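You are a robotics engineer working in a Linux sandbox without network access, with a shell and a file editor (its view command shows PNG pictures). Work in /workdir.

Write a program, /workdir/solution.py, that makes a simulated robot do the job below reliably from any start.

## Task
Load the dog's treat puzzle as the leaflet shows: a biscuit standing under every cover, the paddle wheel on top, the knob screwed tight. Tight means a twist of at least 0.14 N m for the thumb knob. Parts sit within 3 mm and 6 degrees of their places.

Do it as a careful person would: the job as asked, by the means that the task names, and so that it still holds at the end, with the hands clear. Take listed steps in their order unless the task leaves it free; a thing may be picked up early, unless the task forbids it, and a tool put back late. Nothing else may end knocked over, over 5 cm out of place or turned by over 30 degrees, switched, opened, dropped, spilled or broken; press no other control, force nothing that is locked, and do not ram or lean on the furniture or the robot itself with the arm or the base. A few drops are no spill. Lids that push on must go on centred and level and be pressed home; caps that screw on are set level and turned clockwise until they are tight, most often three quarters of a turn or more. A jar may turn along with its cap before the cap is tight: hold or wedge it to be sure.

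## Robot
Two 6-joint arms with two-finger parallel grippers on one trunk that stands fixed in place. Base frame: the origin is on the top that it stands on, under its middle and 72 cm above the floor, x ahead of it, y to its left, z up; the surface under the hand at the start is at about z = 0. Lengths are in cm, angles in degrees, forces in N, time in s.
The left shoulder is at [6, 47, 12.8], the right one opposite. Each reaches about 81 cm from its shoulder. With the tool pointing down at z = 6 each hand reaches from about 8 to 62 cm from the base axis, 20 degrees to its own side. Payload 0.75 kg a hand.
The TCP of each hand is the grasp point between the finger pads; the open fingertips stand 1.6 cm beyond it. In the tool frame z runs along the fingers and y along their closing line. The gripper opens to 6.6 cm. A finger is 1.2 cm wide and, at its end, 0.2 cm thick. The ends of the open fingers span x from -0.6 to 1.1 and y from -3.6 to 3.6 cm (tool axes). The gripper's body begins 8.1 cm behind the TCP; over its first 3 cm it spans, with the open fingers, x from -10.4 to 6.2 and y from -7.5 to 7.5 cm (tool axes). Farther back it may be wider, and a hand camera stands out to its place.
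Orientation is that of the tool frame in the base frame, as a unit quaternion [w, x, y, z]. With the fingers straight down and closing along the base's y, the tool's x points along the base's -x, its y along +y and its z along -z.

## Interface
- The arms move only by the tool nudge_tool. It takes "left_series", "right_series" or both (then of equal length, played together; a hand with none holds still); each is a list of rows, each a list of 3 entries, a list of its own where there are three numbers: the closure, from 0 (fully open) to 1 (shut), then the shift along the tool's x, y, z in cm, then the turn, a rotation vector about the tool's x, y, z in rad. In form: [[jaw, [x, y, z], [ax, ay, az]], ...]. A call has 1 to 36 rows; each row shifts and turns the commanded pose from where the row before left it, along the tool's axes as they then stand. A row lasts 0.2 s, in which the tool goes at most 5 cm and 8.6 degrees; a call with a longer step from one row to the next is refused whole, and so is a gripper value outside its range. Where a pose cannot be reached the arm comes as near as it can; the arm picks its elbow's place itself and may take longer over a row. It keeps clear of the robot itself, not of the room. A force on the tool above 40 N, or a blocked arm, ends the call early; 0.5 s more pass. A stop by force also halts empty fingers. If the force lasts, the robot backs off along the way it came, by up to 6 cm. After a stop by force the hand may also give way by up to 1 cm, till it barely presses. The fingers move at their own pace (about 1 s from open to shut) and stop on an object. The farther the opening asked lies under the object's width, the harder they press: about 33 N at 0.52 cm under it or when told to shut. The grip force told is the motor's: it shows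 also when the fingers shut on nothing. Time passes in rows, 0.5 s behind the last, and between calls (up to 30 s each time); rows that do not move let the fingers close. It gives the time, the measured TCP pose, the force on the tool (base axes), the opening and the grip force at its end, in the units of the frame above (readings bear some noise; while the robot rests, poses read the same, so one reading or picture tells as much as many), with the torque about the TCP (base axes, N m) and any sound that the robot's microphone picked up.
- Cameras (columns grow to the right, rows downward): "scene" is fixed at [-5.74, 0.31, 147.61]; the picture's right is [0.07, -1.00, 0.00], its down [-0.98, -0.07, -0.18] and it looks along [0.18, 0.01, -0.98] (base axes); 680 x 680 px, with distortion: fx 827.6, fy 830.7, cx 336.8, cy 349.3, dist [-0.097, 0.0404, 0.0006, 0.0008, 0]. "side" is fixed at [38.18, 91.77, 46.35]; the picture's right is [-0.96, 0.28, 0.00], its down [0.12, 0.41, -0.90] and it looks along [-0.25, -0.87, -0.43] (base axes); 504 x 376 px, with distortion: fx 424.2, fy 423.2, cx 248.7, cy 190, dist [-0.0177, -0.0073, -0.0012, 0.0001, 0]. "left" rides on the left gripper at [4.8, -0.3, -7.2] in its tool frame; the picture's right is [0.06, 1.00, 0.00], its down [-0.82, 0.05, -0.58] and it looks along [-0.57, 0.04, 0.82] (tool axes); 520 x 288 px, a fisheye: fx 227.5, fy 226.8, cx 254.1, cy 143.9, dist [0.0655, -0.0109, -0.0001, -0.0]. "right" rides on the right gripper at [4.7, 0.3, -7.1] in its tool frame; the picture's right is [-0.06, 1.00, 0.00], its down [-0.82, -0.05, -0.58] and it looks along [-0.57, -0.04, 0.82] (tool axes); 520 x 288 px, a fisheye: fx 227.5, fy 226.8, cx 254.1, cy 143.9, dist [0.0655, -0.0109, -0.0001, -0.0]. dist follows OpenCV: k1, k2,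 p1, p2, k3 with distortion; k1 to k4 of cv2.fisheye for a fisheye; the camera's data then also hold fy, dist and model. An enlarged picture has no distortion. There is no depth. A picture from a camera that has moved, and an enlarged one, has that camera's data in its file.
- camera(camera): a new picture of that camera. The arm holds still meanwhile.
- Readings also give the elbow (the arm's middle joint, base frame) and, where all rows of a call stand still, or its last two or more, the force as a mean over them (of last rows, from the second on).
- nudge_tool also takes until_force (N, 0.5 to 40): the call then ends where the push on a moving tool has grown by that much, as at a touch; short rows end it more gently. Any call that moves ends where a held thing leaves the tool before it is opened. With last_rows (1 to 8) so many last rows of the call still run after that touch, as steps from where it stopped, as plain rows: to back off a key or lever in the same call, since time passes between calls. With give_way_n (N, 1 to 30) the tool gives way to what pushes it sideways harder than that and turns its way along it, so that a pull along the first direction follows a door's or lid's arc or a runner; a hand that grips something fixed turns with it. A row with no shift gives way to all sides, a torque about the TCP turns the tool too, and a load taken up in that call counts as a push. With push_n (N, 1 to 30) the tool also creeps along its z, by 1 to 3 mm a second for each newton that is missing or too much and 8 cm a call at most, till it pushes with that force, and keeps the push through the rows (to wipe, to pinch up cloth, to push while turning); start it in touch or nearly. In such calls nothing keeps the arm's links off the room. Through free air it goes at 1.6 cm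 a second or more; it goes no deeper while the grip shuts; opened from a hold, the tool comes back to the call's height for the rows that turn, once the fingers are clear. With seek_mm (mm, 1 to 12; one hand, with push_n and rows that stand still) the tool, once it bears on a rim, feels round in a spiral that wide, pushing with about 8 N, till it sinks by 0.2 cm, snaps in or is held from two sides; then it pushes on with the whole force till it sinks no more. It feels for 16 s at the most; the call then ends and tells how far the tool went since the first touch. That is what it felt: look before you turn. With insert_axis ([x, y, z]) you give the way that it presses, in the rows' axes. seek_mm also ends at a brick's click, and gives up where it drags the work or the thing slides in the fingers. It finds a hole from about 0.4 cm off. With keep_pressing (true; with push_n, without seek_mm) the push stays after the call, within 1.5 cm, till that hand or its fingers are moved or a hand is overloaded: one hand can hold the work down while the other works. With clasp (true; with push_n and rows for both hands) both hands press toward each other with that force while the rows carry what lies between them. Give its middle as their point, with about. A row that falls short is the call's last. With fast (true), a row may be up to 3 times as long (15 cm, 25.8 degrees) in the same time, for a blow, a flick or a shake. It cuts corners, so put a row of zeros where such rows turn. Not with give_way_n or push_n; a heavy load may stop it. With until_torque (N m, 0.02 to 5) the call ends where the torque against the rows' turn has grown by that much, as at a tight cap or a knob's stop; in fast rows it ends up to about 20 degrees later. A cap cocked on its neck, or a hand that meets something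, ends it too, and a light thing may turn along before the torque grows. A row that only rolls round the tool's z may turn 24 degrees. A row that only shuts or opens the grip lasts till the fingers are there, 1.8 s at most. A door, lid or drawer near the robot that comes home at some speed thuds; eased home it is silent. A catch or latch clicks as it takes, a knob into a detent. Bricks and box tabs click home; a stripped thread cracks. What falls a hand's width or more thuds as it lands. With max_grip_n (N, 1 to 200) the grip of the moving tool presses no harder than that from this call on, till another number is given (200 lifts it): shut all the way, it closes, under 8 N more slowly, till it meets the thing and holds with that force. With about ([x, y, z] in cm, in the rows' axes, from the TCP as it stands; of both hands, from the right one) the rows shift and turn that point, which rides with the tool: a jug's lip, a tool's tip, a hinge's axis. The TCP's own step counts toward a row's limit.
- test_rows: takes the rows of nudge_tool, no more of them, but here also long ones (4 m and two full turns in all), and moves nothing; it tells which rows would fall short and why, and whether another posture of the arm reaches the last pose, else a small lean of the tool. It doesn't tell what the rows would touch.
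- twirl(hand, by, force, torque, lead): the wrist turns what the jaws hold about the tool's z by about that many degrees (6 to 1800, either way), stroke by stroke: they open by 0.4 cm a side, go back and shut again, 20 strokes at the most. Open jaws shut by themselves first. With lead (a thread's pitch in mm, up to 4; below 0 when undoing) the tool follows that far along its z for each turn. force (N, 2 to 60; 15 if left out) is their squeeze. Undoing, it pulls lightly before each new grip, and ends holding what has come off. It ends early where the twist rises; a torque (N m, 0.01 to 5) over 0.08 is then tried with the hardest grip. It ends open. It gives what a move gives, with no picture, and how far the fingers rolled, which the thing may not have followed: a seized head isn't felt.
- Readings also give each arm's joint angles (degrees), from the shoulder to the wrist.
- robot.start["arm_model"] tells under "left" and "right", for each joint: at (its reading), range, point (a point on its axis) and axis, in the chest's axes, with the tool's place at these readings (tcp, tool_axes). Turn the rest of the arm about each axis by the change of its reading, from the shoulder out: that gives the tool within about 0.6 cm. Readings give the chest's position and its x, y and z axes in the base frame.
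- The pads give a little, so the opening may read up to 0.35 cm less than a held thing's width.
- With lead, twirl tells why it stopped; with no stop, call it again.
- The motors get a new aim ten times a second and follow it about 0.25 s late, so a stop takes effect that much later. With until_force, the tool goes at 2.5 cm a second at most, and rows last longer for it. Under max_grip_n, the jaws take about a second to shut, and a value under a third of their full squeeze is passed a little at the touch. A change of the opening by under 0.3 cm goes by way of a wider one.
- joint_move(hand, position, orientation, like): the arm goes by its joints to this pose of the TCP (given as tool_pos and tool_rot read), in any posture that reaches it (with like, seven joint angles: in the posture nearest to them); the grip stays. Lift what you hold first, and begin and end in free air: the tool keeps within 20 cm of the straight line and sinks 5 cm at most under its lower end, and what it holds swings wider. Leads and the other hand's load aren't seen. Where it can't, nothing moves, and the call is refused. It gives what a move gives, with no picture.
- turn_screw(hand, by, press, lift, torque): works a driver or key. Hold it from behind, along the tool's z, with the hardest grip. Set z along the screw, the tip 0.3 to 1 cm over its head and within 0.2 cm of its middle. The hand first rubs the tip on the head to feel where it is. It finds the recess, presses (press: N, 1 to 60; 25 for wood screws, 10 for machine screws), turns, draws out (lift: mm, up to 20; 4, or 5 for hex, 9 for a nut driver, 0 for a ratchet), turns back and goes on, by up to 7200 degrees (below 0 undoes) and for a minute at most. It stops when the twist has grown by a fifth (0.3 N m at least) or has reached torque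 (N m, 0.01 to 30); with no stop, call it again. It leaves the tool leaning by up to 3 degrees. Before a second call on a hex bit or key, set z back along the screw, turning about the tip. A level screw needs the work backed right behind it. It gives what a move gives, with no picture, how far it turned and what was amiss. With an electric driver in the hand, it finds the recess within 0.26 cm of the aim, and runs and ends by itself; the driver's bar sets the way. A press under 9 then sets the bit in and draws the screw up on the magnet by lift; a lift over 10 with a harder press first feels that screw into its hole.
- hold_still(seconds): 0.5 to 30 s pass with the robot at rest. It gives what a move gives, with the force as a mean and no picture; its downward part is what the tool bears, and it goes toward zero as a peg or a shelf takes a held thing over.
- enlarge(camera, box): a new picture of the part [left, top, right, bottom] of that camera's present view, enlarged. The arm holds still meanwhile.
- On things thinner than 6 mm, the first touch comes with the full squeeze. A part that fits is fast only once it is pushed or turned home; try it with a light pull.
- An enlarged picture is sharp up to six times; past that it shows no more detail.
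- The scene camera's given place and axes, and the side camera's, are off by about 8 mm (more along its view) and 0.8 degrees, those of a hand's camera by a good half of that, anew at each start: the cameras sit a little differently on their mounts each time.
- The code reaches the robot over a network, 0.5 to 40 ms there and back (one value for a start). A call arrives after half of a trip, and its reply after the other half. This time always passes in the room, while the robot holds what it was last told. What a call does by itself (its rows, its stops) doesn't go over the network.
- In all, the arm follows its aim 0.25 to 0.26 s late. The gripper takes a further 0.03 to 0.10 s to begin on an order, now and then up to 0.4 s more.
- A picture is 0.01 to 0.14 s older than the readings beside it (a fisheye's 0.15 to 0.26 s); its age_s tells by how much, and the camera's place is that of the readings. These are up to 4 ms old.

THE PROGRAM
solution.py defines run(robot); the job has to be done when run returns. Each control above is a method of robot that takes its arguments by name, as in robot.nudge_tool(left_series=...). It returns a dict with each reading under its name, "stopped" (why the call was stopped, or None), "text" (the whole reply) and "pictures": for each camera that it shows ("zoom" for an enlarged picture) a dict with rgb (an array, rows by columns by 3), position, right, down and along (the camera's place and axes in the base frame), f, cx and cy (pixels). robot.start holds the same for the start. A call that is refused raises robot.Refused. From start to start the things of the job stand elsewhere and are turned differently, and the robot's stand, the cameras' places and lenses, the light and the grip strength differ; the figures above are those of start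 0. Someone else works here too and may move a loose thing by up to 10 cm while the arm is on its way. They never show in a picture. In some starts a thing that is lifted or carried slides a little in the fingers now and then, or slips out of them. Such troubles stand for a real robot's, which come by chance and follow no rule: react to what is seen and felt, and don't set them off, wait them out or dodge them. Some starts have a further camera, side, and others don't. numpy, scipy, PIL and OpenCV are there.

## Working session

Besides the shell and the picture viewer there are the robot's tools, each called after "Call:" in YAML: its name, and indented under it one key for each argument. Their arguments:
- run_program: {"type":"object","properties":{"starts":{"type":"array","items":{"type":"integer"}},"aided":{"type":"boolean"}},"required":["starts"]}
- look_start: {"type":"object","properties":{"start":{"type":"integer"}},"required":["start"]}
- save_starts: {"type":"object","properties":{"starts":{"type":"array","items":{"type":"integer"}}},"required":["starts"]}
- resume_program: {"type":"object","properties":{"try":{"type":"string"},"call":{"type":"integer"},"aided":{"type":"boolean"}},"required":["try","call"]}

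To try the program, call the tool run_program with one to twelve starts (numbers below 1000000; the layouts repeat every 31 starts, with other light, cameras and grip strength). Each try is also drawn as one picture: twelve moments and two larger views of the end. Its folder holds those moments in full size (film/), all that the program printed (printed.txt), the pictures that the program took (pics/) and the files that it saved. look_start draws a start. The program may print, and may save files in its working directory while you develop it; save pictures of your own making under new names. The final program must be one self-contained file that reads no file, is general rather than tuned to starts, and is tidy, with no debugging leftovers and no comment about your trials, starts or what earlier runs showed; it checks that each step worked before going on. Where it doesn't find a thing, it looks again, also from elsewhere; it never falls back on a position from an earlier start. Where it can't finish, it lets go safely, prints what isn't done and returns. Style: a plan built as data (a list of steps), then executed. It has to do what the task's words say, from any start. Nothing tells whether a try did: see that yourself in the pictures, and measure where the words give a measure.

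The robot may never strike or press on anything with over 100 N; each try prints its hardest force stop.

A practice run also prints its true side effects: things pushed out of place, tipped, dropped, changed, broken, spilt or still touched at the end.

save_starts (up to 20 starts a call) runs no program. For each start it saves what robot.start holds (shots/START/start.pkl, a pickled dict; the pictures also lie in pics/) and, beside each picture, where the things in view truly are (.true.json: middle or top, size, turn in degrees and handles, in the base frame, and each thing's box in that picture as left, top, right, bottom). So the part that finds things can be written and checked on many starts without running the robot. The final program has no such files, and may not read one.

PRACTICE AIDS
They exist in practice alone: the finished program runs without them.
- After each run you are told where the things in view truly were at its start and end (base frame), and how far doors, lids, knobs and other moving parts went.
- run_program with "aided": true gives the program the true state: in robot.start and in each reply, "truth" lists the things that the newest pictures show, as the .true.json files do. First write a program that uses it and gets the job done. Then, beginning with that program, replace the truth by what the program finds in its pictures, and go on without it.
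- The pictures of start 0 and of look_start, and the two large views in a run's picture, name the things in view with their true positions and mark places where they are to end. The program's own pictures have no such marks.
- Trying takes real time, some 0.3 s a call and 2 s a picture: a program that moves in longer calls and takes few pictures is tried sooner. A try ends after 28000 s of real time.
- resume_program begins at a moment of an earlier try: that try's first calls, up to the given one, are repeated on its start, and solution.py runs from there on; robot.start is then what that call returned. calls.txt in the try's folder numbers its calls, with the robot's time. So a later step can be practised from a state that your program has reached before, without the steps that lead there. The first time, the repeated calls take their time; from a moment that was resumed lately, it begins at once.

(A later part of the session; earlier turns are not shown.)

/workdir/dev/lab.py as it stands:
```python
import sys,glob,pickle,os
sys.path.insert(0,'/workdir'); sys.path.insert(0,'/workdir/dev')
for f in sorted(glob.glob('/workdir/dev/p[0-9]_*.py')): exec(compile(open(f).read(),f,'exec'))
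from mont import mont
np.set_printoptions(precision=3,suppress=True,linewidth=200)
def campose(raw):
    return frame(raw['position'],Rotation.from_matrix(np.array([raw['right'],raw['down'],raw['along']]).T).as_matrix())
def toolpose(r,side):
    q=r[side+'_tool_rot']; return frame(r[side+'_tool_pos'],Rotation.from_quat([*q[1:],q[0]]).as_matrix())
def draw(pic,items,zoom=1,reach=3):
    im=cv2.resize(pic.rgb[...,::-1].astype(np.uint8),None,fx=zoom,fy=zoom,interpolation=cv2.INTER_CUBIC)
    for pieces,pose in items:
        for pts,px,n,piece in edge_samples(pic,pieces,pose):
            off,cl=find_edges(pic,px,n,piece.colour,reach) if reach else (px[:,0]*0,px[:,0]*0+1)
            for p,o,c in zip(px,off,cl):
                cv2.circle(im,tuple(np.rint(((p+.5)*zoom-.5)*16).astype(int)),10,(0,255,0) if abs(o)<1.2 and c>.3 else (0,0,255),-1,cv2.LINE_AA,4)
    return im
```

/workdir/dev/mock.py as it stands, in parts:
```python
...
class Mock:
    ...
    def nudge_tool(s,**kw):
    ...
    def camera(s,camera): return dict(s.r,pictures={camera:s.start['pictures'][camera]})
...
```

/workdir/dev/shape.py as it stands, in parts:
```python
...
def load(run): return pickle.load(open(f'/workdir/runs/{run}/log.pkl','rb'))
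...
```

View /workdir/runs/011_start9/film.png

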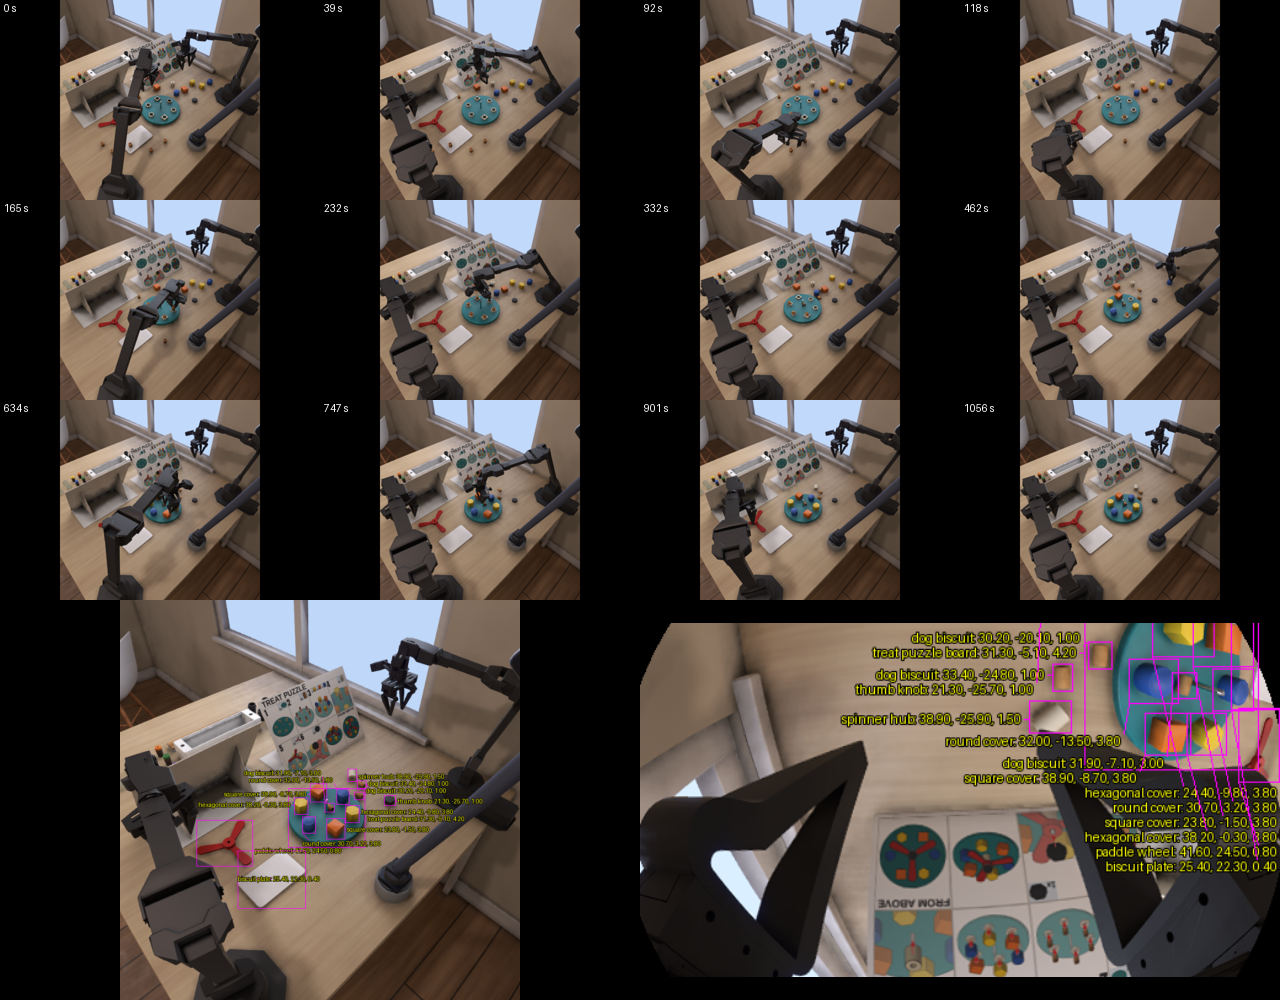

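```bash
cd /workdir/dev; export OMP_NUM_THREADS=1 OPENBLAS_NUM_THREADS=1; python3 tl.py 011_start9 305 333 2 | cut -c1-200; python3 - <<'E'
from shape import *
L=load('011_start9')
for i,e in enumerate(L):
    if e['tag']=='play' and e['reply']['stopped']: print(i,e['reply']['stopped'],e['reply']['text'][:300])
for i,e in enumerate(L[280:340],280):
    tr=e.get('truth') or e.get('reply',{}).get('truth')
    if tr: print(i,[(t['name'][-7:],t['centre']) for t in tr if 'board' in t['name'] or 'bisc' in t['name']])
E
```

```text
305   settle [ 0.01 -0.01  0.08]
306   play right tool [ 31.86 -10.6    4.44] q [57.1 40.7 67.2 -6.9 95.2 -4.9] lag [ 0.3  0.4  0.5  0.2 -0.4  0.2] F [1.8, 0.8, 6.3] gap 1.79   t 241
307   look right tool [ 31.86 -10.6    4.44] gap 1.79
308   fit tan pics [307] seen 108 share 0.92 pos [ 31.63 -11.18   2.21] moved [0.01 0.03 0.04] dyaw 0.0 tilt 0.9
309 inserted biscuit seen-target [-0.03 -0.06  0.21] tilt 0.9 tool-goal [-0.11 -0.08  0.13] grip [-0.31 -0.    2.33] t 241
310   play right tool [ 31.86 -10.6    4.45] q [57.1 40.6 67.2 -6.9 95.2 -4.9] lag [ 0.3  0.4  0.5  0.2 -0.4  0.2] F [1.2, 0.4, 6.8] gap 1.85   t 246
311   play right tool [ 31.6  -10.72   5.5 ] q [57.2 40.8 65.3 -6.8 98.7 -4.9] lag [ 0.1 -1.5 -0.3  0.2  0.6 -0.1] F [-4.0, -5.7, -12.2] gap 1.83   t 248
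312 CHOOSE hexagonal cover right cost 0.0 tilt 0 at [ 34.1 -38.6  -0.1] lean 0 -> [24.2 -7.2] relay False
313   play right tool [ 34.61 -38.17   7.43] q [ 18.4  -3.3 125.3  -3.7  57.4  13. ] lag [-0.4  0.3  0.3 -0.5 -0.2 -0.1] F [1.9, 0.8, 2.9] gap 6.6   t 251
314   look right tool [ 34.61 -38.17   7.43] gap 6.6
315   fit yellow pics [314] seen 235 share 1.00 pos [ 33.93 -38.5    0.17] moved [-0.22  0.09  0.24] dyaw -1.3 tilt 0.5
316   play right tool [ 33.96 -38.36   6.33] q [ 18.6  -3.3 127.8  -4.   54.8  14.8] lag [ 0.1  0.5  0.2 -0.1 -0.2  0.4] F [1.4, -1.0, 3.6] gap 5.4   t 253
317   settle [-0.34  0.12 -0.04]
318   play right tool [ 34.32 -38.57   6.24] q [ 18.1  -2.8 127.4  -4.2  54.6  14.6] lag [ 0.5  0.5 -0.  -0.3  0.3  0.5] F [1.3, -1.2, 3.1] gap 5.4   t 255
319   settle [ 0.02 -0.08 -0.14]
320   play right tool [ 34.25 -38.42   3.12] q [ 18.4   1.2 130.   -4.2  48.2  15. ] lag [ 0.1  0.5  0.1 -0.3 -0.1  0. ] F [0.7, 0.1, 3.4] gap 5.4   t 257
321   play right tool [ 34.13 -38.37   3.09] q [ 18.4   1.2 130.   -3.8  48.4  14.6] lag [ 0.2  0.5  0.1 -0.7 -0.3  0.5] F [-3.8, -1.0, 2.1] gap 3.87  {'max_grip_n': 15} t 258
322   play right tool [24.56 -7.24  9.3 ] q [66.4 19.6 90.  -4.6 70.   4.5] lag [ 0.2  0.8 -0.   0.4 -0.4 -0.4] F [0.6, 1.2, 2.9] gap 3.87   t 262
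323   look right tool [24.56 -7.24  9.3 ] gap 3.87
324   look right tool [24.56 -7.24  9.3 ] gap 3.87
325   fit yellow pics [323] seen 187 share 1.00 pos [24.53 -7.5   6.52] moved [ 0.01 -0.04  0.12] dyaw -0.0 tilt 1.6
326   fit teal pics [323, 324] seen 72 share 0.12 pos [31.47 -3.05 -0.05] moved [ 0.12 -0.32 -0.05] dyaw -1.3 tilt 0.0
327 TROUBLE the board is no longer where it was
328   play right tool [ 37.89 -43.03   5.62] q [  8.3   3.  121.6  -3.7  55.9 -22.5] lag [ 0.3  1.1  0.4 -0.7 -1.1  0.7] F [1.2, 1.6, 3.4] gap 3.87   t 267
329   look right tool [ 37.89 -43.03   5.62] gap 3.87
330   fit yellow pics [329] seen 192 share 0.99 pos [ 37.65 -43.19   2.8 ] moved [ 0.01  0.01 -0.03] dyaw -0.1 tilt 0.7
331   play right tool [ 37.79 -42.96   4.37] q [  8.5   4.7 122.4  -3.9  54.1 -22.2] lag [ 0.2  0.6  0.1 -0.4 -0.1  0.5] F [1.4, -1.1, 3.1] gap 3.87   t 268
332   settle [-0.06  0.11  0.05]
870 stopped in row 1 (right hand): the force on the tool passed its limit at 48 N (the readings are from after the stop); the commanded pose is now the measured one t: 775.1
left_tool_pos: [34.06, 39.91, 25.83]
left_tool_rot: [-0.003, -0.003, 1.0, -0.005]
left_contact_force: [0.4, 0.3, 0.2]
left_mean force: [-0.03, 0.48, -0.28]
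left_moment: [0.04, 0.01, -0.03]
left_finger_gap: 6.6
left_grip_force: 0.1
left_joint angles: [13.7, -12.9, 0.0, 98.2, 0.6, 94.9, 14.1]
280 [('e board', [31.3, -3.0, 4.2]), ('biscuit', [50.0, 0.1, 1.3]), ('biscuit', [24.3, -7.5, 3.3]), ('biscuit', [38.5, 1.3, 3.3]), ('biscuit', [38.8, -6.9, 3.3]), ('biscuit', [24.1, 1.1, 3.3]), ('biscuit', [31.1, 5.5, 3.3])]
282 [('e board', [31.3, -3.0, 4.2]), ('biscuit', [50.0, 0.1, 1.3]), ('biscuit', [24.3, -7.5, 3.3]), ('biscuit', [38.5, 1.3, 3.3]), ('biscuit', [38.8, -6.9, 3.3]), ('biscuit', [24.1, 1.1, 3.3]), ('biscuit', [31.1, 5.5, 3.3])]
283 [('e board', [31.3, -3.0, 4.2]), ('biscuit', [50.0, 0.1, 1.3]), ('biscuit', [24.3, -7.5, 3.3]), ('biscuit', [38.5, 1.3, 3.3]), ('biscuit', [38.8, -6.9, 3.3]), ('biscuit', [24.1, 1.1, 3.3]), ('biscuit', [31.1, 5.5, 3.3])]
285 [('e board', [31.3, -3.0, 4.2]), ('biscuit', [50.0, 0.1, 1.3]), ('biscuit', [24.3, -7.5, 3.3]), ('biscuit', [38.5, 1.3, 3.3]), ('biscuit', [38.8, -6.9, 3.3]), ('biscuit', [24.1, 1.1, 3.3]), ('biscuit', [31.1, 5.5, 3.3])]
286 [('e board', [31.3, -3.0, 4.2]), ('biscuit', [50.0, 0.1, 1.3]), ('biscuit', [24.3, -7.5, 3.3]), ('biscuit', [38.5, 1.3, 3.3]), ('biscuit', [38.8, -6.9, 3.3]), ('biscuit', [24.1, 1.1, 3.3]), ('biscuit', [31.1, 5.5, 3.3])]
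287 [('e board', [31.3, -3.0, 4.2]), ('biscuit', [50.0, 0.1, 1.3]), ('biscuit', [24.3, -7.5, 3.3]), ('biscuit', [38.5, 1.3, 3.3]), ('biscuit', [38.8, -6.9, 3.3]), ('biscuit', [24.1, 1.1, 3.3]), ('biscuit', [31.1, 5.5, 3.3])]
288 [('e board', [31.3, -3.0, 4.2]), ('biscuit', [50.0, 0.1, 1.3]), ('biscuit', [24.3, -7.5, 3.3]), ('biscuit', [38.5, 1.3, 3.3]), ('biscuit', [38.8, -6.9, 3.3]), ('biscuit', [24.1, 1.1, 3.3]), ('biscuit', [31.1, 5.5, 3.3])]
289 [('e board', [31.3, -3.0, 4.2]), ('biscuit', [50.0, 0.1, 1.3]), ('biscuit', [24.3, -7.5, 3.3]), ('biscuit', [38.5, 1.3, 3.3]), ('biscuit', [38.8, -6.9, 3.3]), ('biscuit', [24.1, 1.1, 3.3]), ('biscuit', [31.1, 5.5, 3.3])]
290 [('e board', [31.3, -3.0, 4.2]), ('biscuit', [50.0, 0.1, 1.3]), ('biscuit', [24.3, -7.5, 3.3]), ('biscuit', [38.5, 1.3, 3.3]), ('biscuit', [38.8, -6.9, 3.3]), ('biscuit', [24.1, 1.1, 3.3]), ('biscuit', [31.1, 5.5, 3.3])]
291 [('e board', [31.3, -3.0, 4.2]), ('biscuit', [50.0, 0.1, 1.3]), ('biscuit', [24.3, -7.5, 3.3]), ('biscuit', [38.5, 1.3, 3.3]), ('biscuit', [38.8, -6.9, 3.3]), ('biscuit', [24.1, 1.1, 3.3]), ('biscuit', [31.1, 5.5, 3.3])]
292 [('e board', [31.3, -3.0, 4.2]), ('biscuit', [50.0, 0.2, 1.3]), ('biscuit', [24.3, -7.5, 3.3]), ('biscuit', [38.5, 1.3, 3.3]), ('biscuit', [38.8, -6.9, 3.3]), ('biscuit', [24.1, 1.1, 3.3]), ('biscuit', [31.1, 5.5, 3.3])]
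293 [('e board', [31.3, -3.0, 4.2]), ('biscuit', [32.0, -11.5, 5.9]), ('biscuit', [24.3, -7.5, 3.3]), ('biscuit', [38.5, 1.3, 3.3]), ('biscuit', [38.8, -6.9, 3.3]), ('biscuit', [24.1, 1.1, 3.3]), ('biscuit', [31.1, 5.5, 3.3])]
294 [('e board', [31.3, -3.0, 4.2]), ('biscuit', [32.0, -11.5, 5.9]), ('biscuit', [24.3, -7.5, 3.3]), ('biscuit', [38.5, 1.3, 3.3]), ('biscuit', [38.8, -6.9, 3.3]), ('biscuit', [24.1, 1.1, 3.3]), ('biscuit', [31.1, 5.5, 3.3])]
295 [('e board', [31.3, -3.0, 4.2]), ('biscuit', [32.0, -11.5, 5.9]), ('biscuit', [24.3, -7.5, 3.3]), ('biscuit', [38.5, 1.3, 3.3]), ('biscuit', [38.8, -6.9, 3.3]), ('biscuit', [24.1, 1.1, 3.3]), ('biscuit', [31.1, 5.5, 3.3])]
298 [('e board', [31.3, -3.0, 4.2]), ('biscuit', [31.9, -11.5, 5.4]), ('biscuit', [24.3, -7.5, 3.3]), ('biscuit', [38.5, 1.3, 3.3]), ('biscuit', [38.8, -6.9, 3.3]), ('biscuit', [24.1, 1.1, 3.3]), ('biscuit', [31.1, 5.5, 3.3])]
299 [('e board', [31.3, -3.0, 4.2]), ('biscuit', [31.9, -11.5, 5.4]), ('biscuit', [24.3, -7.5, 3.3]), ('biscuit', [38.5, 1.3, 3.3]), ('biscuit', [38.8, -6.9, 3.3]), ('biscuit', [24.1, 1.1, 3.3]), ('biscuit', [31.1, 5.5, 3.3])]
300 [('e board', [31.3, -3.0, 4.2]), ('biscuit', [31.9, -11.2, 5.3]), ('biscuit', [24.3, -7.5, 3.3]), ('biscuit', [38.5, 1.3, 3.3]), ('biscuit', [38.8, -6.9, 3.3]), ('biscuit', [24.1, 1.1, 3.3]), ('biscuit', [31.1, 5.5, 3.3])]
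301 [('e board', [31.3, -3.0, 4.2]), ('biscuit', [31.9, -11.2, 5.3]), ('biscuit', [24.3, -7.5, 3.3]), ('biscuit', [38.5, 1.3, 3.3]), ('biscuit', [38.8, -6.9, 3.3]), ('biscuit', [24.1, 1.1, 3.3]), ('biscuit', [31.1, 5.5, 3.3])]
302 [('e board', [31.3, -3.0, 4.2]), ('biscuit', [31.7, -11.2, 5.2]), ('biscuit', [24.3, -7.5, 3.3]), ('biscuit', [38.5, 1.3, 3.3]), ('biscuit', [38.8, -6.9, 3.3]), ('biscuit', [24.1, 1.1, 3.3]), ('biscuit', [31.1, 5.5, 3.3])]
303 [('e board', [31.3, -3.0, 4.2]), ('biscuit', [31.7, -11.2, 5.2]), ('biscuit', [24.3, -7.5, 3.3]), ('biscuit', [38.5, 1.3, 3.3]), ('biscuit', [38.8, -6.9, 3.3]), ('biscuit', [24.1, 1.1, 3.3]), ('biscuit', [31.1, 5.5, 3.3])]
304 [('e board', [31.3, -3.0, 4.2]), ('biscuit', [31.8, -11.4, 5.3]), ('biscuit', [24.3, -7.5, 3.3]), ('biscuit', [38.5, 1.3, 3.3]), ('biscuit', [38.8, -6.9, 3.3]), ('biscuit', [24.1, 1.1, 3.3]), ('biscuit', [31.1, 5.5, 3.3])]
305 [('e board', [31.3, -3.0, 4.2]), ('biscuit', [31.8, -11.4, 5.3]), ('biscuit', [24.3, -7.5, 3.3]), ('biscuit', [38.5, 1.3, 3.3]), ('biscuit', [38.8, -6.9, 3.3]), ('biscuit', [24.1, 1.1, 3.3]), ('biscuit', [31.1, 5.5, 3.3])]
306 [('e board', [31.3, -3.0, 4.2]), ('biscuit', [31.6, -11.4, 3.4]), ('biscuit', [24.3, -7.5, 3.3]), ('biscuit', [38.5, 1.3, 3.3]), ('biscuit', [38.8, -6.9, 3.3]), ('biscuit', [24.1, 1.1, 3.3]), ('biscuit', [31.1, 5.5, 3.3])]
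307 [('e board', [31.3, -3.0, 4.2]), ('biscuit', [31.6, -11.4, 3.4]), ('biscuit', [24.3, -7.5, 3.3]), ('biscuit', [38.5, 1.3, 3.3]), ('biscuit', [38.8, -6.9, 3.3]), ('biscuit', [24.1, 1.1, 3.3]), ('biscuit', [31.1, 5.5, 3.3])]
309 [('e board', [31.3, -3.0, 4.2]), ('biscuit', [31.6, -11.4, 3.4]), ('biscuit', [24.3, -7.5, 3.3]), ('biscuit', [38.5, 1.3, 3.3]), ('biscuit', [38.8, -6.9, 3.3]), ('biscuit', [24.1, 1.1, 3.3]), ('biscuit', [31.1, 5.5, 3.3])]
310 [('e board', [31.3, -3.0, 4.2]), ('biscuit', [31.6, -11.4, 3.5]), ('biscuit', [24.3, -7.5, 3.3]), ('biscuit', [38.5, 1.3, 3.3]), ('biscuit', [38.8, -6.9, 3.3]), ('biscuit', [24.1, 1.1, 3.3]), ('biscuit', [31.1, 5.5, 3.3])]
311 [('e board', [31.1, -3.1, 4.7]), ('biscuit', [31.3, -11.6, 4.5]), ('biscuit', [24.0, -7.7, 4.1]), ('biscuit', [38.3, 1.1, 3.6]), ('biscuit', [38.5, -7.2, 4.0]), ('biscuit', [23.9, 1.0, 3.6]), ('biscuit', [31.0, 5.3, 3.3])]
313 [('e board', [31.5, -4.8, 4.2]), ('biscuit', [30.2, -20.1, 1.0]), ('biscuit', [32.1, -6.3, 3.0]), ('biscuit', [38.7, 0.0, 3.6]), ('biscuit', [35.4, -26.1, 0.9]), ('biscuit', [24.2, -1.4, 3.5]), ('biscuit', [30.7, 3.9, 3.7])]
314 [('e board', [31.5, -4.8, 4.2]), ('biscuit', [30.2, -20.1, 1.0]), ('biscuit', [32.1, -6.3, 3.0]), ('biscuit', [38.7, 0.0, 3.6]), ('biscuit', [35.4, -26.1, 0.9]), ('biscuit', [24.2, -1.4, 3.5]), ('biscuit', [30.7, 3.9, 3.7])]
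316 [('e board', [31.5, -4.8, 4.2]), ('biscuit', [30.2, -20.1, 1.0]), ('biscuit', [32.1, -6.3, 3.0]), ('biscuit', [38.7, 0.0, 3.6]), ('biscuit', [35.4, -26.1, 0.9]), ('biscuit', [24.2, -1.4, 3.5]), ('biscuit', [30.7, 3.9, 3.7])]
317 [('e board', [31.5, -4.8, 4.2]), ('biscuit', [30.2, -20.1, 1.0]), ('biscuit', [32.1, -6.3, 3.0]), ('biscuit', [38.7, 0.0, 3.6]), ('biscuit', [35.4, -26.1, 0.9]), ('biscuit', [24.2, -1.4, 3.5]), ('biscuit', [30.7, 3.9, 3.7])]
318 [('e board', [31.5, -4.8, 4.2]), ('biscuit', [30.2, -20.1, 1.0]), ('biscuit', [32.1, -6.3, 3.0]), ('biscuit', [38.7, 0.0, 3.6]), ('biscuit', [35.4, -26.1, 0.9]), ('biscuit', [24.2, -1.4, 3.5]), ('biscuit', [30.7, 3.9, 3.7])]
319 [('e board', [31.5, -4.8, 4.2]), ('biscuit', [30.2, -20.1, 1.0]), ('biscuit', [32.1, -6.3, 3.0]), ('biscuit', [38.7, 0.0, 3.6]), ('biscuit', [35.4, -26.1, 0.9]), ('biscuit', [24.2, -1.4, 3.5]), ('biscuit', [30.7, 3.9, 3.7])]
320 [('e board', [31.5, -4.8, 4.2]), ('biscuit', [30.2, -20.1, 1.0]), ('biscuit', [32.1, -6.3, 3.0]), ('biscuit', [38.7, 0.0, 3.6]), ('biscuit', [35.4, -26.1, 0.9]), ('biscuit', [24.2, -1.4, 3.5]), ('biscuit', [30.7, 3.9, 3.7])]
321 [('e board', [31.5, -4.8, 4.2]), ('biscuit', [30.2, -20.1, 1.0]), ('biscuit', [32.1, -6.3, 3.0]), ('biscuit', [38.7, 0.0, 3.6]), ('biscuit', [35.4, -26.1, 0.9]), ('biscuit', [24.2, -1.4, 3.5]), ('biscuit', [30.7, 3.9, 3.7])]
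322 [('e board', [31.5, -4.8, 4.2]), ('biscuit', [30.2, -20.1, 1.0]), ('biscuit', [32.1, -6.3, 3.0]), ('biscuit', [38.7, 0.0, 3.6]), ('biscuit', [35.4, -26.1, 0.9]), ('biscuit', [24.2, -1.4, 3.5]), ('biscuit', [30.7, 3.9, 3.7])]
323 [('e board', [31.5, -4.8, 4.2]), ('biscuit', [30.2, -20.1, 1.0]), ('biscuit', [32.1, -6.3, 3.0]), ('biscuit', [38.7, 0.0, 3.6]), ('biscuit', [35.4, -26.1, 0.9]), ('biscuit', [24.2, -1.4, 3.5]), ('biscuit', [30.7, 3.9, 3.7])]
324 [('e board', [31.5, -4.8, 4.2]), ('biscuit', [30.2, -20.1, 1.0]), ('biscuit', [32.1, -6.3, 3.0]), ('biscuit', [38.7, 0.0, 3.6]), ('biscuit', [35.4, -26.1, 0.9]), ('biscuit', [24.2, -1.4, 3.5]), ('biscuit', [30.7, 3.9, 3.7])]
328 [('e board', [31.5, -4.8, 4.2]), ('biscuit', [30.2, -20.1, 1.0]), ('biscuit', [32.1, -6.3, 3.0]), ('biscuit', [38.7, 0.0, 3.6]), ('biscuit', [35.4, -26.1, 0.9]), ('biscuit', [24.2, -1.4, 3.5]), ('biscuit', [30.7, 3.9, 3.7])]
329 [('e board', [31.5, -4.8, 4.2]), ('biscuit', [30.2, -20.1, 1.0]), ('biscuit', [32.1, -6.3, 3.0]), ('biscuit', [38.7, 0.0, 3.6]), ('biscuit', [35.4, -26.1, 0.9]), ('biscuit', [24.2, -1.4, 3.5]), ('biscuit', [30.7, 3.9, 3.7])]
331 [('e board', [31.5, -4.8, 4.2]), ('biscuit', [30.2, -20.1, 1.0]), ('biscuit', [32.1, -6.3, 3.0]), ('biscuit', [38.7, 0.0, 3.6]), ('biscuit', [35.4, -26.1, 0.9]), ('biscuit', [24.2, -1.4, 3.5]), ('biscuit', [30.7, 3.9, 3.7])]
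332 [('e board', [31.5, -4.8, 4.2]), ('biscuit', [30.2, -20.1, 1.0]), ('biscuit', [32.1, -6.3, 3.0]), ('biscuit', [38.7, 0.0, 3.6]), ('biscuit', [35.4, -26.1, 0.9]), ('biscuit', [24.2, -1.4, 3.5]), ('biscuit', [30.7, 3.9, 3.7])]
333 [('e board', [31.5, -4.8, 4.2]), ('biscuit', [30.2, -20.1, 1.0]), ('biscuit', [32.1, -6.3, 3.0]), ('biscuit', [38.7, 0.0, 3.6]), ('biscuit', [35.4, -26.1, 0.9]), ('biscuit', [24.2, -1.4, 3.5]), ('biscuit', [30.7, 3.9, 3.7])]
334 [('e board', [31.5, -4.8, 4.2]), ('biscuit', [30.2, -20.1, 1.0]), ('biscuit', [32.1, -6.3, 3.0]), ('biscuit', [38.7, 0.0, 3.6]), ('biscuit', [35.4, -26.1, 0.9]), ('biscuit', [24.2, -1.4, 3.5]), ('biscuit', [30.7, 3.9, 3.7])]
335 [('e board', [31.5, -4.8, 4.2]), ('biscuit', [30.2, -20.1, 1.0]), ('biscuit', [32.1, -6.3, 3.0]), ('biscuit', [38.7, 0.0, 3.6]), ('biscuit', [35.4, -26.1, 0.9]), ('biscuit', [24.2, -1.4, 3.5]), ('biscuit', [30.7, 3.9, 3.7])]
336 [('e board', [31.5, -4.8, 4.2]), ('biscuit', [30.2, -20.1, 1.0]), ('biscuit', [32.1, -6.3, 3.0]), ('biscuit', [38.7, 0.0, 3.6]), ('biscuit', [35.4, -26.1, 0.9]), ('biscuit', [24.2, -1.4, 3.5]), ('biscuit', [30.7, 3.9, 3.7])]
337 [('e board', [31.5, -4.8, 4.2]), ('biscuit', [30.2, -20.1, 1.0]), ('biscuit', [32.1, -6.3, 3.0]), ('biscuit', [38.7, 0.0, 3.6]), ('biscuit', [35.4, -26.1, 0.9]), ('biscuit', [24.2, -1.4, 3.5]), ('biscuit', [30.7, 3.9, 3.7])]
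338 [('e board', [31.5, -4.8, 4.2]), ('biscuit', [30.2, -20.1, 1.0]), ('biscuit', [32.1, -6.3, 3.0]), ('biscuit', [38.7, 0.0, 3.6]), ('biscuit', [35.4, -26.1, 0.9]), ('biscuit', [24.2, -1.4, 3.5]), ('biscuit', [30.7, 3.9, 3.7])]
339 [('e board', [31.5, -4.8, 4.2]), ('biscuit', [30.2, -20.1, 1.0]), ('biscuit', [32.1, -6.3, 3.0]), ('biscuit', [38.7, 0.0, 3.6]), ('biscuit', [35.4, -26.1, 0.9]), ('biscuit', [24.2, -1.4, 3.5]), ('biscuit', [30.7, 3.9, 3.7])]
```

```bash
cd /workdir/dev; export OMP_NUM_THREADS=1 OPENBLAS_NUM_THREADS=1; python3 tl.py 011_start1 437 470 1 | grep -v settle | cut -c1-170;  python3 tl.py 011_start3 502 610 1 | grep -v settle | cut -c1-170
```

```text
437 CHOOSE spinner hub right cost 0.4 tilt 24 at [ 15.4 -32.3  -0.1] lean 0 -> [33.2 -3. ] relay False
439   look right tool [ 16.09 -31.33   7.47] gap 6.6
440   fit any pics [439] seen 256 share 0.85 pos [ 15.43 -32.2   -0.25] moved [-0.01  0.06 -0.13] dyaw -0.0 tilt 0.0
448   look right tool [31.72 -0.33 12.33] gap 2.9
449   look right tool [31.72 -0.33 12.33] gap 2.9
450   fit any pics [448] seen 218 share 0.88 pos [32.06 -1.    9.53] moved [ 0.01 -0.01  0.11] dyaw -0.0 tilt 0.6
451   fit teal pics [448, 449] seen 603 share 0.93 pos [33.2  -2.8   0.06] moved [0.04 0.2  0.06] dyaw 0.8 tilt 0.2
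465   look right tool [31.17 -1.08  6.79] gap 2.83
466   fit any pics [465] seen 95 share 0.49 pos [31.58 -1.64  3.66] moved [ 0.02 -0.04 -0.3 ] dyaw -0.0 tilt 3.2
467   fit any pics [465] seen 111 share 0.60 pos [31.39 -1.39  3.7 ] moved [-0.17  0.22 -0.26] dyaw -0.2 tilt 7.7
468 inserted spinner hub seen-target [-1.81  1.42  1.64] tilt 7.7 tool-goal [-1.64  1.17  1.91] grip [-0.91  0.02  2.97] t 402
502 CHOOSE spinner hub right cost 0.0 tilt 0 at [ 39.7 -28.1  -0. ] lean 0 -> [33.5 -4.2] relay False
504   look right tool [ 40.17 -27.66   7.47] gap 6.6
505   fit any pics [504] seen 320 share 0.78 pos [ 39.7  -28.01  -0.11] moved [ 0.03  0.06 -0.1 ] dyaw 0.0 tilt 0.2
511   look right tool [35.4  -1.93 11.79] gap 2.83
512   look right tool [35.4  -1.93 11.79] gap 2.83
513   fit any pics [511] seen 199 share 0.60 pos [35.24 -2.43  8.84] moved [-0.04 -0.1   0.08] dyaw -0.0 tilt 1.4
514   fit teal pics [511, 512] seen 509 share 0.91 pos [33.54 -4.28  0.06] moved [ 0.01 -0.04  0.06] dyaw 0.1 tilt 0.2
522   look right tool [33.7  -3.83  5.14] gap 2.83
523   fit any pics [522] seen 245 share 0.79 pos [33.55 -4.23  2.2 ] moved [-0. -0.  0.] dyaw -0.0 tilt 0.4
524 inserted spinner hub seen-target [0.01 0.05 0.14] tilt 0.4 tool-goal [-0.09  0.02  0.17] grip [ 0.51 -0.02  2.91] t 463
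527 CHOOSE paddle wheel left cost 0.7 tilt 24 at [44.7 22.1  0. ] lean 0 -> [33.5 -4.3] relay False
530   look left tool [44.26 22.06  5.72] gap 6.6
531   fit red pics [530] seen 375 share 0.97 pos [44.79 22.04  0.14] moved [ 0.06 -0.04  0.09] dyaw -0.2 tilt 0.1
540   look left tool [35.82 -1.3  11.92] gap 3.74
541   look left tool [35.82 -1.3  11.92] gap 3.74
542   fit red pics [540] seen 294 share 0.85 pos [35.54 -1.83 10.09] moved [0.07 0.11 0.03] dyaw 0.1 tilt 0.9
543   fit teal pics [540, 541] seen 392 share 0.86 pos [33.47 -4.23 -0.02] moved [-0.07  0.06 -0.02] dyaw -0.1 tilt 0.1
555   look left tool [33.76 -3.75  7.96] gap 3.74
556   fit red pics [555] seen 243 share 0.74 pos [33.5  -4.28  6.11] moved [-0. -0.  0.] dyaw 0.0 tilt 0.6
557 inserted paddle wheel seen-target [ 0.02 -0.07  0.22] tilt 0.6 tool-goal [-0.02 -0.01  0.22] grip [-0.21 -0.    1.93] t 503
560 CHOOSE thumb knob right cost 3.7 tilt 24 at [ 44.9 -34.9  -0. ] lean 0 -> [ 31.2 -30.4] relay True
563   look right tool [ 44.96 -34.9    5.27] gap 6.6
564   fit black pics [563] seen 164 share 0.87 pos [ 44.79 -34.87  -0.01] moved [-0.14  0.    0.03] dyaw -21.3 tilt 0.1
572   look right tool [ 32.04 -30.37   3.88] gap 3.64
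573   fit black pics [572] seen 107 share 0.82 pos [ 31.71 -30.63   2.  ] moved [-0.   -0.01  0.  ] dyaw -0.1 tilt 0.3
579 CHOOSE thumb knob right cost 0.0 tilt 0 at [ 31.2 -30.4   0. ] lean 0 -> [33.5 -4.2] relay False
581   look right tool [ 31.73 -30.48   5.55] gap 6.6
582   fit black pics [581] seen 120 share 0.65 pos [ 31.34 -30.32  -0.16] moved [ 0.14  0.04 -0.16] dyaw -2.6 tilt 0.0
590   look right tool [35.18 -2.28 11.2 ] gap 3.64
591   look right tool [35.18 -2.28 11.2 ] gap 3.64
592   fit black pics [590] seen 119 share 0.88 pos [35.22 -2.43  9.49] moved [-0.09 -0.16  0.25] dyaw 0.0 tilt 0.6
593   fit teal pics [590, 591] seen 481 share 0.93 pos [33.52 -4.29  0.03] moved [ 0.05 -0.06  0.03] dyaw 0.3 tilt 0.1
601   look right tool [33.56 -4.    9.87] gap 3.64
602   fit black pics [601] seen 98 share 0.67 pos [33.5  -4.27  8.26] moved [-0.06 -0.1   0.07] dyaw -0.3 tilt 0.3
603 inserted thumb knob seen-target [-0.    0.02  0.73] tilt 0.3 tool-goal [-0.04  0.1   0.7 ] grip [ 0.3  -0.02  1.57] t 553
```

```bash
cd /workdir/dev; export OMP_NUM_THREADS=1 OPENBLAS_NUM_THREADS=1; python3 tl.py 011_start1 451 466 2 | cut -c1-170; python3 tl.py 011_start3 show 330 4 504 511 522 540 555 563 581 590 601 572 530
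```

```text
451   fit teal pics [448, 449] seen 603 share 0.93 pos [33.2  -2.8   0.06] moved [0.04 0.2  0.06] dyaw 0.8 tilt 0.2
452   play right tool [31.27 -1.37  9.64] q [ 68.2  50.3  38.9 -19.3 105.8 -62.4] lag [-1.5 -2.9  0.6  0.6  0.1  1. ] F [6.5, 24.6, 0.7] gap 2.9   t 389
453   settle [-1.58  0.77 -2.52]
454   play right tool [34.05 -3.15 12.09] q [ 64.8  47.6  39.  -19.8 106.3 -61.4] lag [ 0.2 -2.8  0.6  1.1 -0.2  1. ] F [9.2, 20.3, 2.0] gap 2.88   t 391
455   settle [ 1.24 -0.95 -0.08]
456   play right tool [33.58 -2.71 12.16] q [ 65.4  47.8  38.4 -19.6 106.4 -61.6] lag [ 0.3 -3.1  1.2  1.1 -0.5  1.2] F [10.1, 20.7, 1.8] gap 2.88   t 392
457   settle [ 0.77 -0.49 -0.01]
458   play right tool [33.15 -2.47 12.16] q [ 65.9  47.1  39.6 -19.5 105.5 -61.2] lag [ 0.2 -2.5  0.2  1.1  0.2  0.9] F [9.9, 21.1, 2.6] gap 2.88   t 394
459   settle [ 0.35 -0.22 -0.01]
460   play right tool [32.94 -2.42 12.05] q [ 66.2  47.5  39.2 -19.5 106.1 -61.1] lag [ 0.2 -2.8  0.4  1.3 -0.2  0.7] F [4.6, 11.1, -1.4] gap 2.88   t 396
461   settle [ 0.13 -0.19 -0.12]
462   play right tool [32.85 -2.25 12.18] q [ 66.3  47.3  39.2 -19.3 105.8 -61.3] lag [ 0.1 -2.7  0.3  1.2  0.1  0.8] F [9.9, 20.8, 1.7] gap 2.88   t 397
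463   settle [ 0.04 -0.    0.  ]
464   play right tool [31.17 -1.08  6.79] q [ 68.2  46.4  50.7 -17.7  93.9 -56.6] lag [-1.8 -0.5  0.3  0.5 -0.   0.8] F [-2.4, 7.2, 5.2] gap 2.83   t 402
465   look right tool [31.17 -1.08  6.79] gap 2.83
```

View /workdir/m.png

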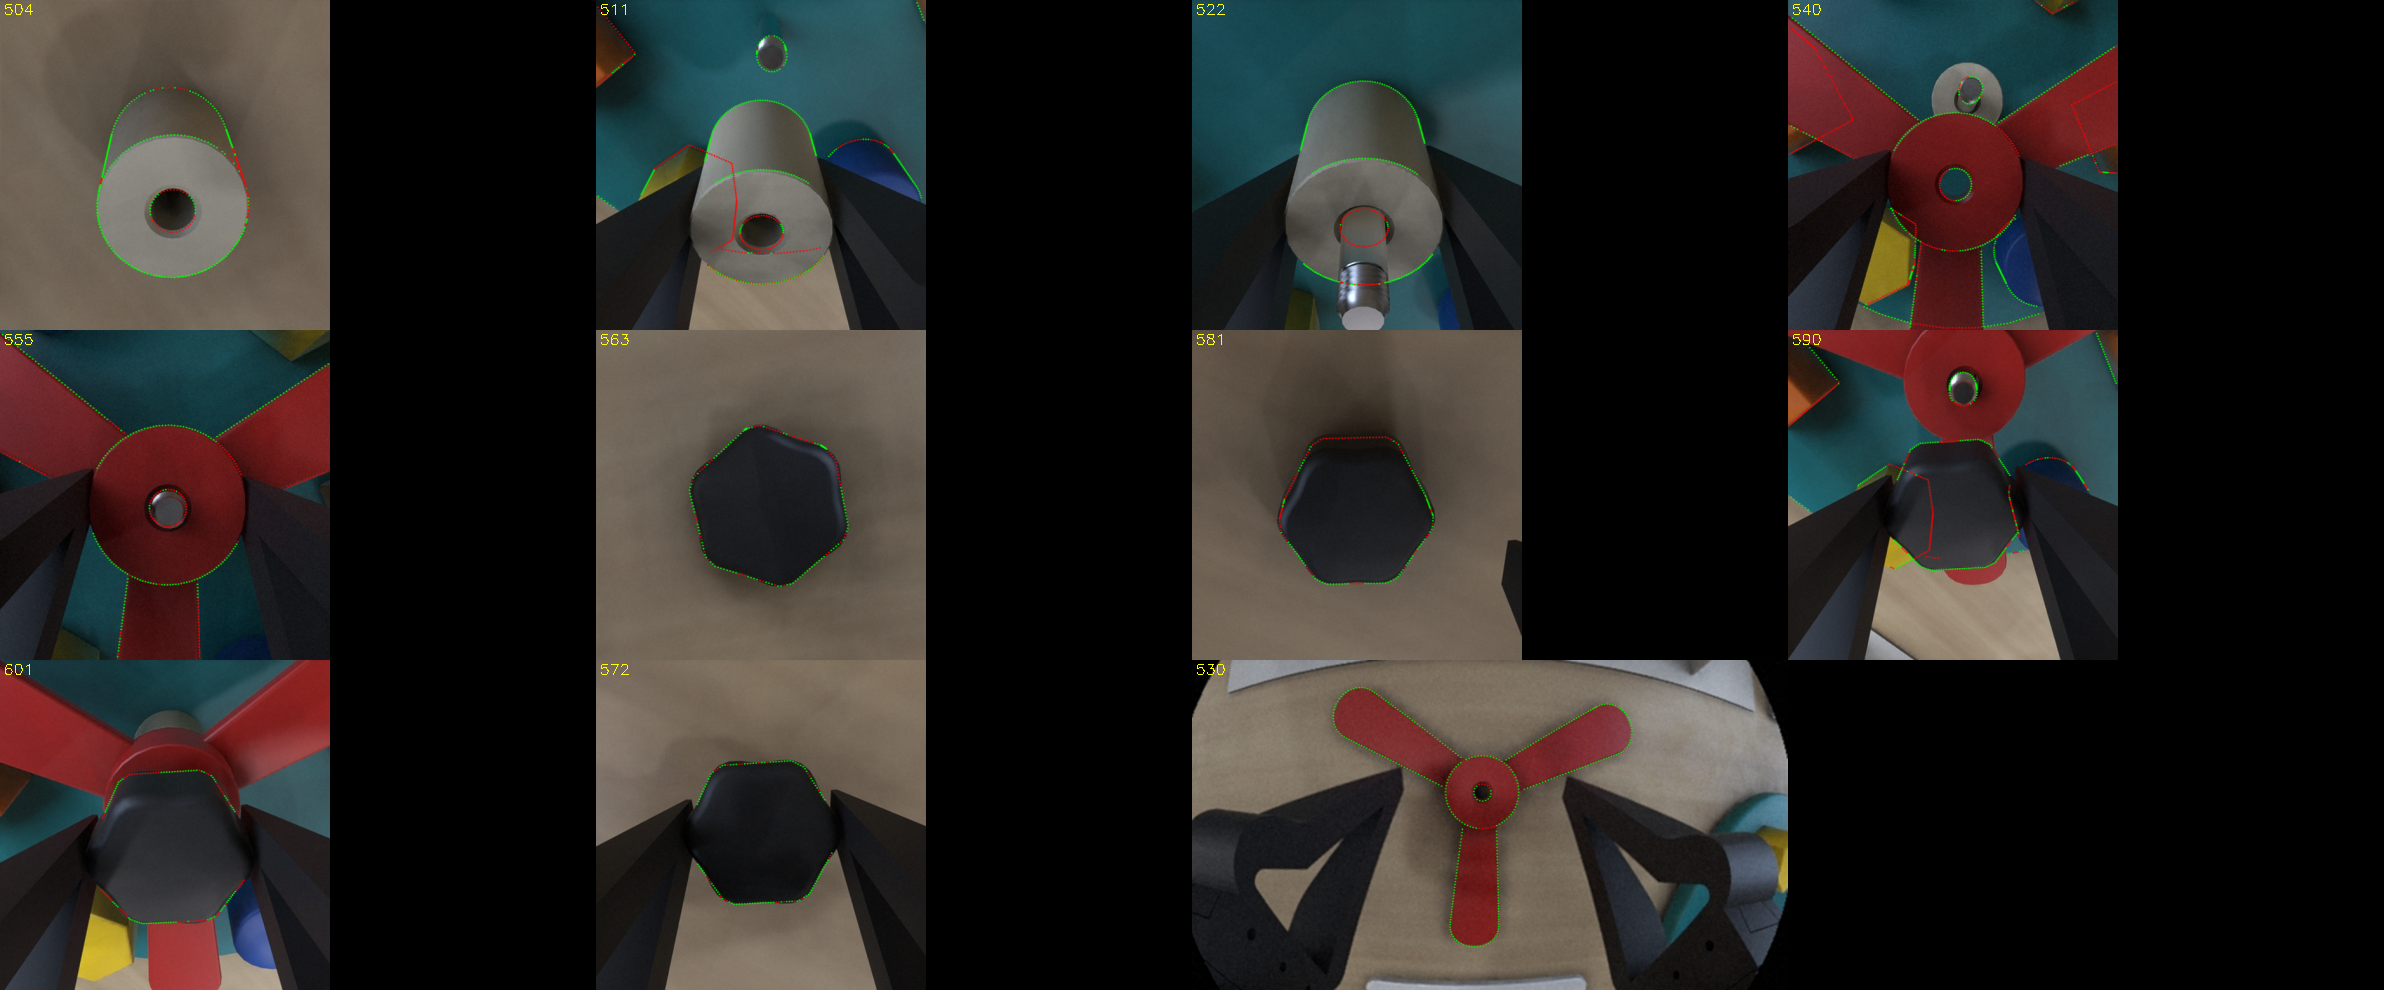

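```bash
cd /workdir; tail -12 runs/011_start3/calls.txt | cut -c1-160; cat > dev/x_knob.py <<'E'
import numpy as np, pickle
def run(robot):
    out=[]
    def show(tag,r):
        out.append({k:v for k,v in r.items() if k!="pictures"})
        tr={t["name"][-5:]:(t["centre"],t.get("turn")) for t in r.get("truth") or [] if t["name"][-4:] in("knob","heel","oard")}
        extra=[l for l in r["text"].split("\n") if not l.startswith(("left","right_","chest","t:","right joints"))]
        print(tag,r["t"],r["right_tool_pos"],"F",r["right_contact_force"],"M",r["right_moment"],"gap",r["right_finger_gap"],"q6",r["right_joint angles"][-1],extra,tr)
    show("start",robot.start)
    for k in range(3):
        show("twirl",robot.twirl(hand="right",by=360,force=15,torque=0.2,lead=2))
        show("cam",robot.camera(camera="right"))
    pickle.dump(out,open("knob.pkl","wb"))
E
cp dev/x_knob.py solution.py; python3 -c "
import json;print(json.load(open('shots/3/pics/000_scene.true.json'))['things'][0])"
```

```text
360 542.5 s nudge_tool
361 545.9 s nudge_tool
362 545.9 s enlarge
363 545.9 s camera
364 548.3 s nudge_tool
365 550.0 s nudge_tool
366 551.7 s nudge_tool
367 553.2 s nudge_tool
368 553.2 s enlarge
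369 554.8 s nudge_tool
370 556.1 s nudge_tool
371 559.0 s nudge_tool
{'name': 'treat puzzle board', 'centre': [33.2, -4.3, 4.2], 'size': [25.0, 25.0, 8.4], 'yaw': 88.0, 'tilt': 0, 'foot_top_z': [0.0, 8.4], 'box': [274, 206, 408, 335]}
```

```bash
cd /workdir; sed -i 's/(t\["centre"\],t.get("turn"))/(t["foot_top_z"],t["yaw"],t["tilt"])/' dev/x_knob.py; cp dev/x_knob.py solution.py
```

```text
(no output)
```

Call:
resume_program:
  try: "011_start3"
  call: 368
  aided: true

```text
start 3: the program crashed; ended at 585 s after 2 calls; force stops 0; side effects: tp spinner is still touched; tp knob is still touched; picture: runs/012_start3/film.png
truly, at the start (base frame, cm): treat puzzle board middle [33.2, -4.3, 4.2], turned 88.0 degrees; dog biscuit middle [45.3, 37.1, 1.3], turned -69.0 degrees; round cover middle [45.7, -23.0, 1.8], turned -77.0 degrees; dog biscuit middle [16.9, 36.2, 1.3], turned 114.0 degrees; square cover middle [23.7, -35.6, 1.8], turned 2.0 degrees; dog biscuit middle [25.1, 34.4, 1.3], turned 158.0 degrees; hexagonal cover middle [41.2, -44.8, 1.8], turned -170.0 degrees; dog biscuit middle [11.4, 10.4, 1.3], turned 82.0 degrees; round cover middle [26.1, -26.3, 1.8], turned 92.0 degrees; dog biscuit middle [16.4, 11.4, 1.3], turned 133.0 degrees; square cover middle [24.5, -44.1, 1.8], turned -53.0 degrees; dog biscuit middle [32.6, 35.1, 1.3], turned -139.0 degrees; hexagonal cover middle [17.5, -22.3, 1.8], turned 50.0 degrees; spinner hub middle [39.4, -28.1, 2.0], turned 44.0 degrees; paddle wheel middle [42.5, 22.1, 0.8], turned 87.0 degrees; thumb knob middle [44.5, -34.8, 1.0], turned 148.0 degrees
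truly, at the end (base frame, cm): treat puzzle board middle [33.2, -4.3, 4.2], turned 88.0 degrees; dog biscuit middle [33.6, 4.1, 3.3], turned 87.0 degrees; round cover middle [32.9, -12.7, 3.8], turned 161.0 degrees; dog biscuit middle [26.2, 0.3, 3.3], turned 9.0 degrees; square cover middle [26.1, 0.2, 3.8], turned -2.0 degrees; dog biscuit middle [40.6, -0.3, 3.3], turned 142.0 degrees; hexagonal cover middle [25.8, -8.1, 3.8], turned 27.0 degrees; dog biscuit middle [40.4, -8.6, 3.3], turned 34.0 degrees; round cover middle [33.6, 4.1, 3.8], turned 75.0 degrees; dog biscuit middle [33.0, -12.6, 3.3], turned 115.0 degrees; square cover middle [40.4, -8.7, 3.8], turned -2.0 degrees; dog biscuit middle [25.8, -8.1, 3.3], turned 175.0 degrees; hexagonal cover middle [40.7, -0.3, 3.8], turned -32.0 degrees; spinner hub middle [33.3, -4.2, 4.0], turned 42.0 degrees; paddle wheel middle [35.2, -4.7, 6.7], turned -105.0 degrees; thumb knob middle [33.2, -4.3, 9.2], turned -100.0 degrees
start 553.2 [33.65, -4.32, 9.83] F [3.9, 5.2, 12.5] M [-0.14, 0.15, 0.09] gap 3.64 q6 -1.6 ['2.65 times; it has an f, cx and cy of its own'] {'board': ([0.0, 8.4], 88.0, 0), 'wheel': ([5.9, 7.5], -32.0, 0), ' knob': ([8.3, 10.3], 53.0, 0)}
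twirl 585.0 [33.28, -4.94, 9.09] F [3.8, 3.7, 1.8] M [-0.02, 0.03, 0.07] gap 3.56 q6 175.3 ['fingers rolled: 153.0', 'strokes: 5', 'stopped: the arm has no room for the strokes'] {'board': ([0.0, 8.4], 88.0, 0), 'wheel': ([5.9, 7.5], -105.0, 0), ' knob': ([8.3, 10.2], -100.0, 0)}
Traceback (most recent call last):
  File "solution.py", line 12, in run
    show("cam",robot.camera(camera="right"))
    ~~~~^^^^^^^^^^^^^^^^^^^^^^^^^^^^^^^^^^^^
  File "solution.py", line 8, in show
    print(tag,r["t"],r["right_tool_pos"],"F",r["right_contact_force"],"M",r["right_moment"],"gap",r["right_finger_gap"],"q6",r["right_joint angles"][-1],extra,tr)
              ~^^^^^
KeyError: 't'
```

```bash
cd /workdir; cat > dev/x_knob.py <<'E'
import numpy as np, pickle
def run(robot):
    out=[]
    def show(tag,r):
        out.append({k:v for k,v in r.items() if k!="pictures"})
        tr=robot.camera(camera="right")["truth"]
        tr={t["name"][-4:]:(t["centre"][:2],t["foot_top_z"],t["yaw"]) for t in tr or [] if t["name"][-4:] in("knob","heel","oard")}
        extra=[l for l in r["text"].split("\n") if not l.startswith(("left","right_","chest","t:","right joints"))]
        print(tag,r["right_tool_pos"],"F",r["right_contact_force"],"M",r["right_moment"][2],"gap",r["right_finger_gap"],"q6",r["right_joint angles"][-1],extra,tr["knob"][1:],tr["heel"][2],tr["oard"][::2])
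        return r
    def go(rows,**kw): return robot.nudge_tool(right_series=rows,**kw)
    def roll(jaw,deg,step=23): n=int(abs(deg)/step)+1; return [[jaw,[0,0,0],[0,0,float(np.radians(deg/n))]]]*n
    r=go([[.2,[0,0,0],[0,0,0]]]); r=go([[.2,[0.3,0,-2.0],[0,0,0]]]*1+[[.2,[0,0,0],[0,0,0]]])
    r=show("open",go([[.2,[0,0,.3],[0,0,0]]]*3))
    for k in range(7):
        q=r["right_joint angles"][-1]
        r=go(roll(.2,-150-q)); r=go([[1,[0,0,0],[0,0,0]]],max_grip_n=20)
        r=show("turned",go(roll(1,300,12),until_torque=0.2))
        stop=r["stopped"]
        r=go([[.2,[0,0,0],[0,0,0]]])
        if stop: break
    show("end",r)
    pickle.dump(out,open("knob.pkl","wb"))
E
cp dev/x_knob.py solution.py
```

```text
(no output)
```

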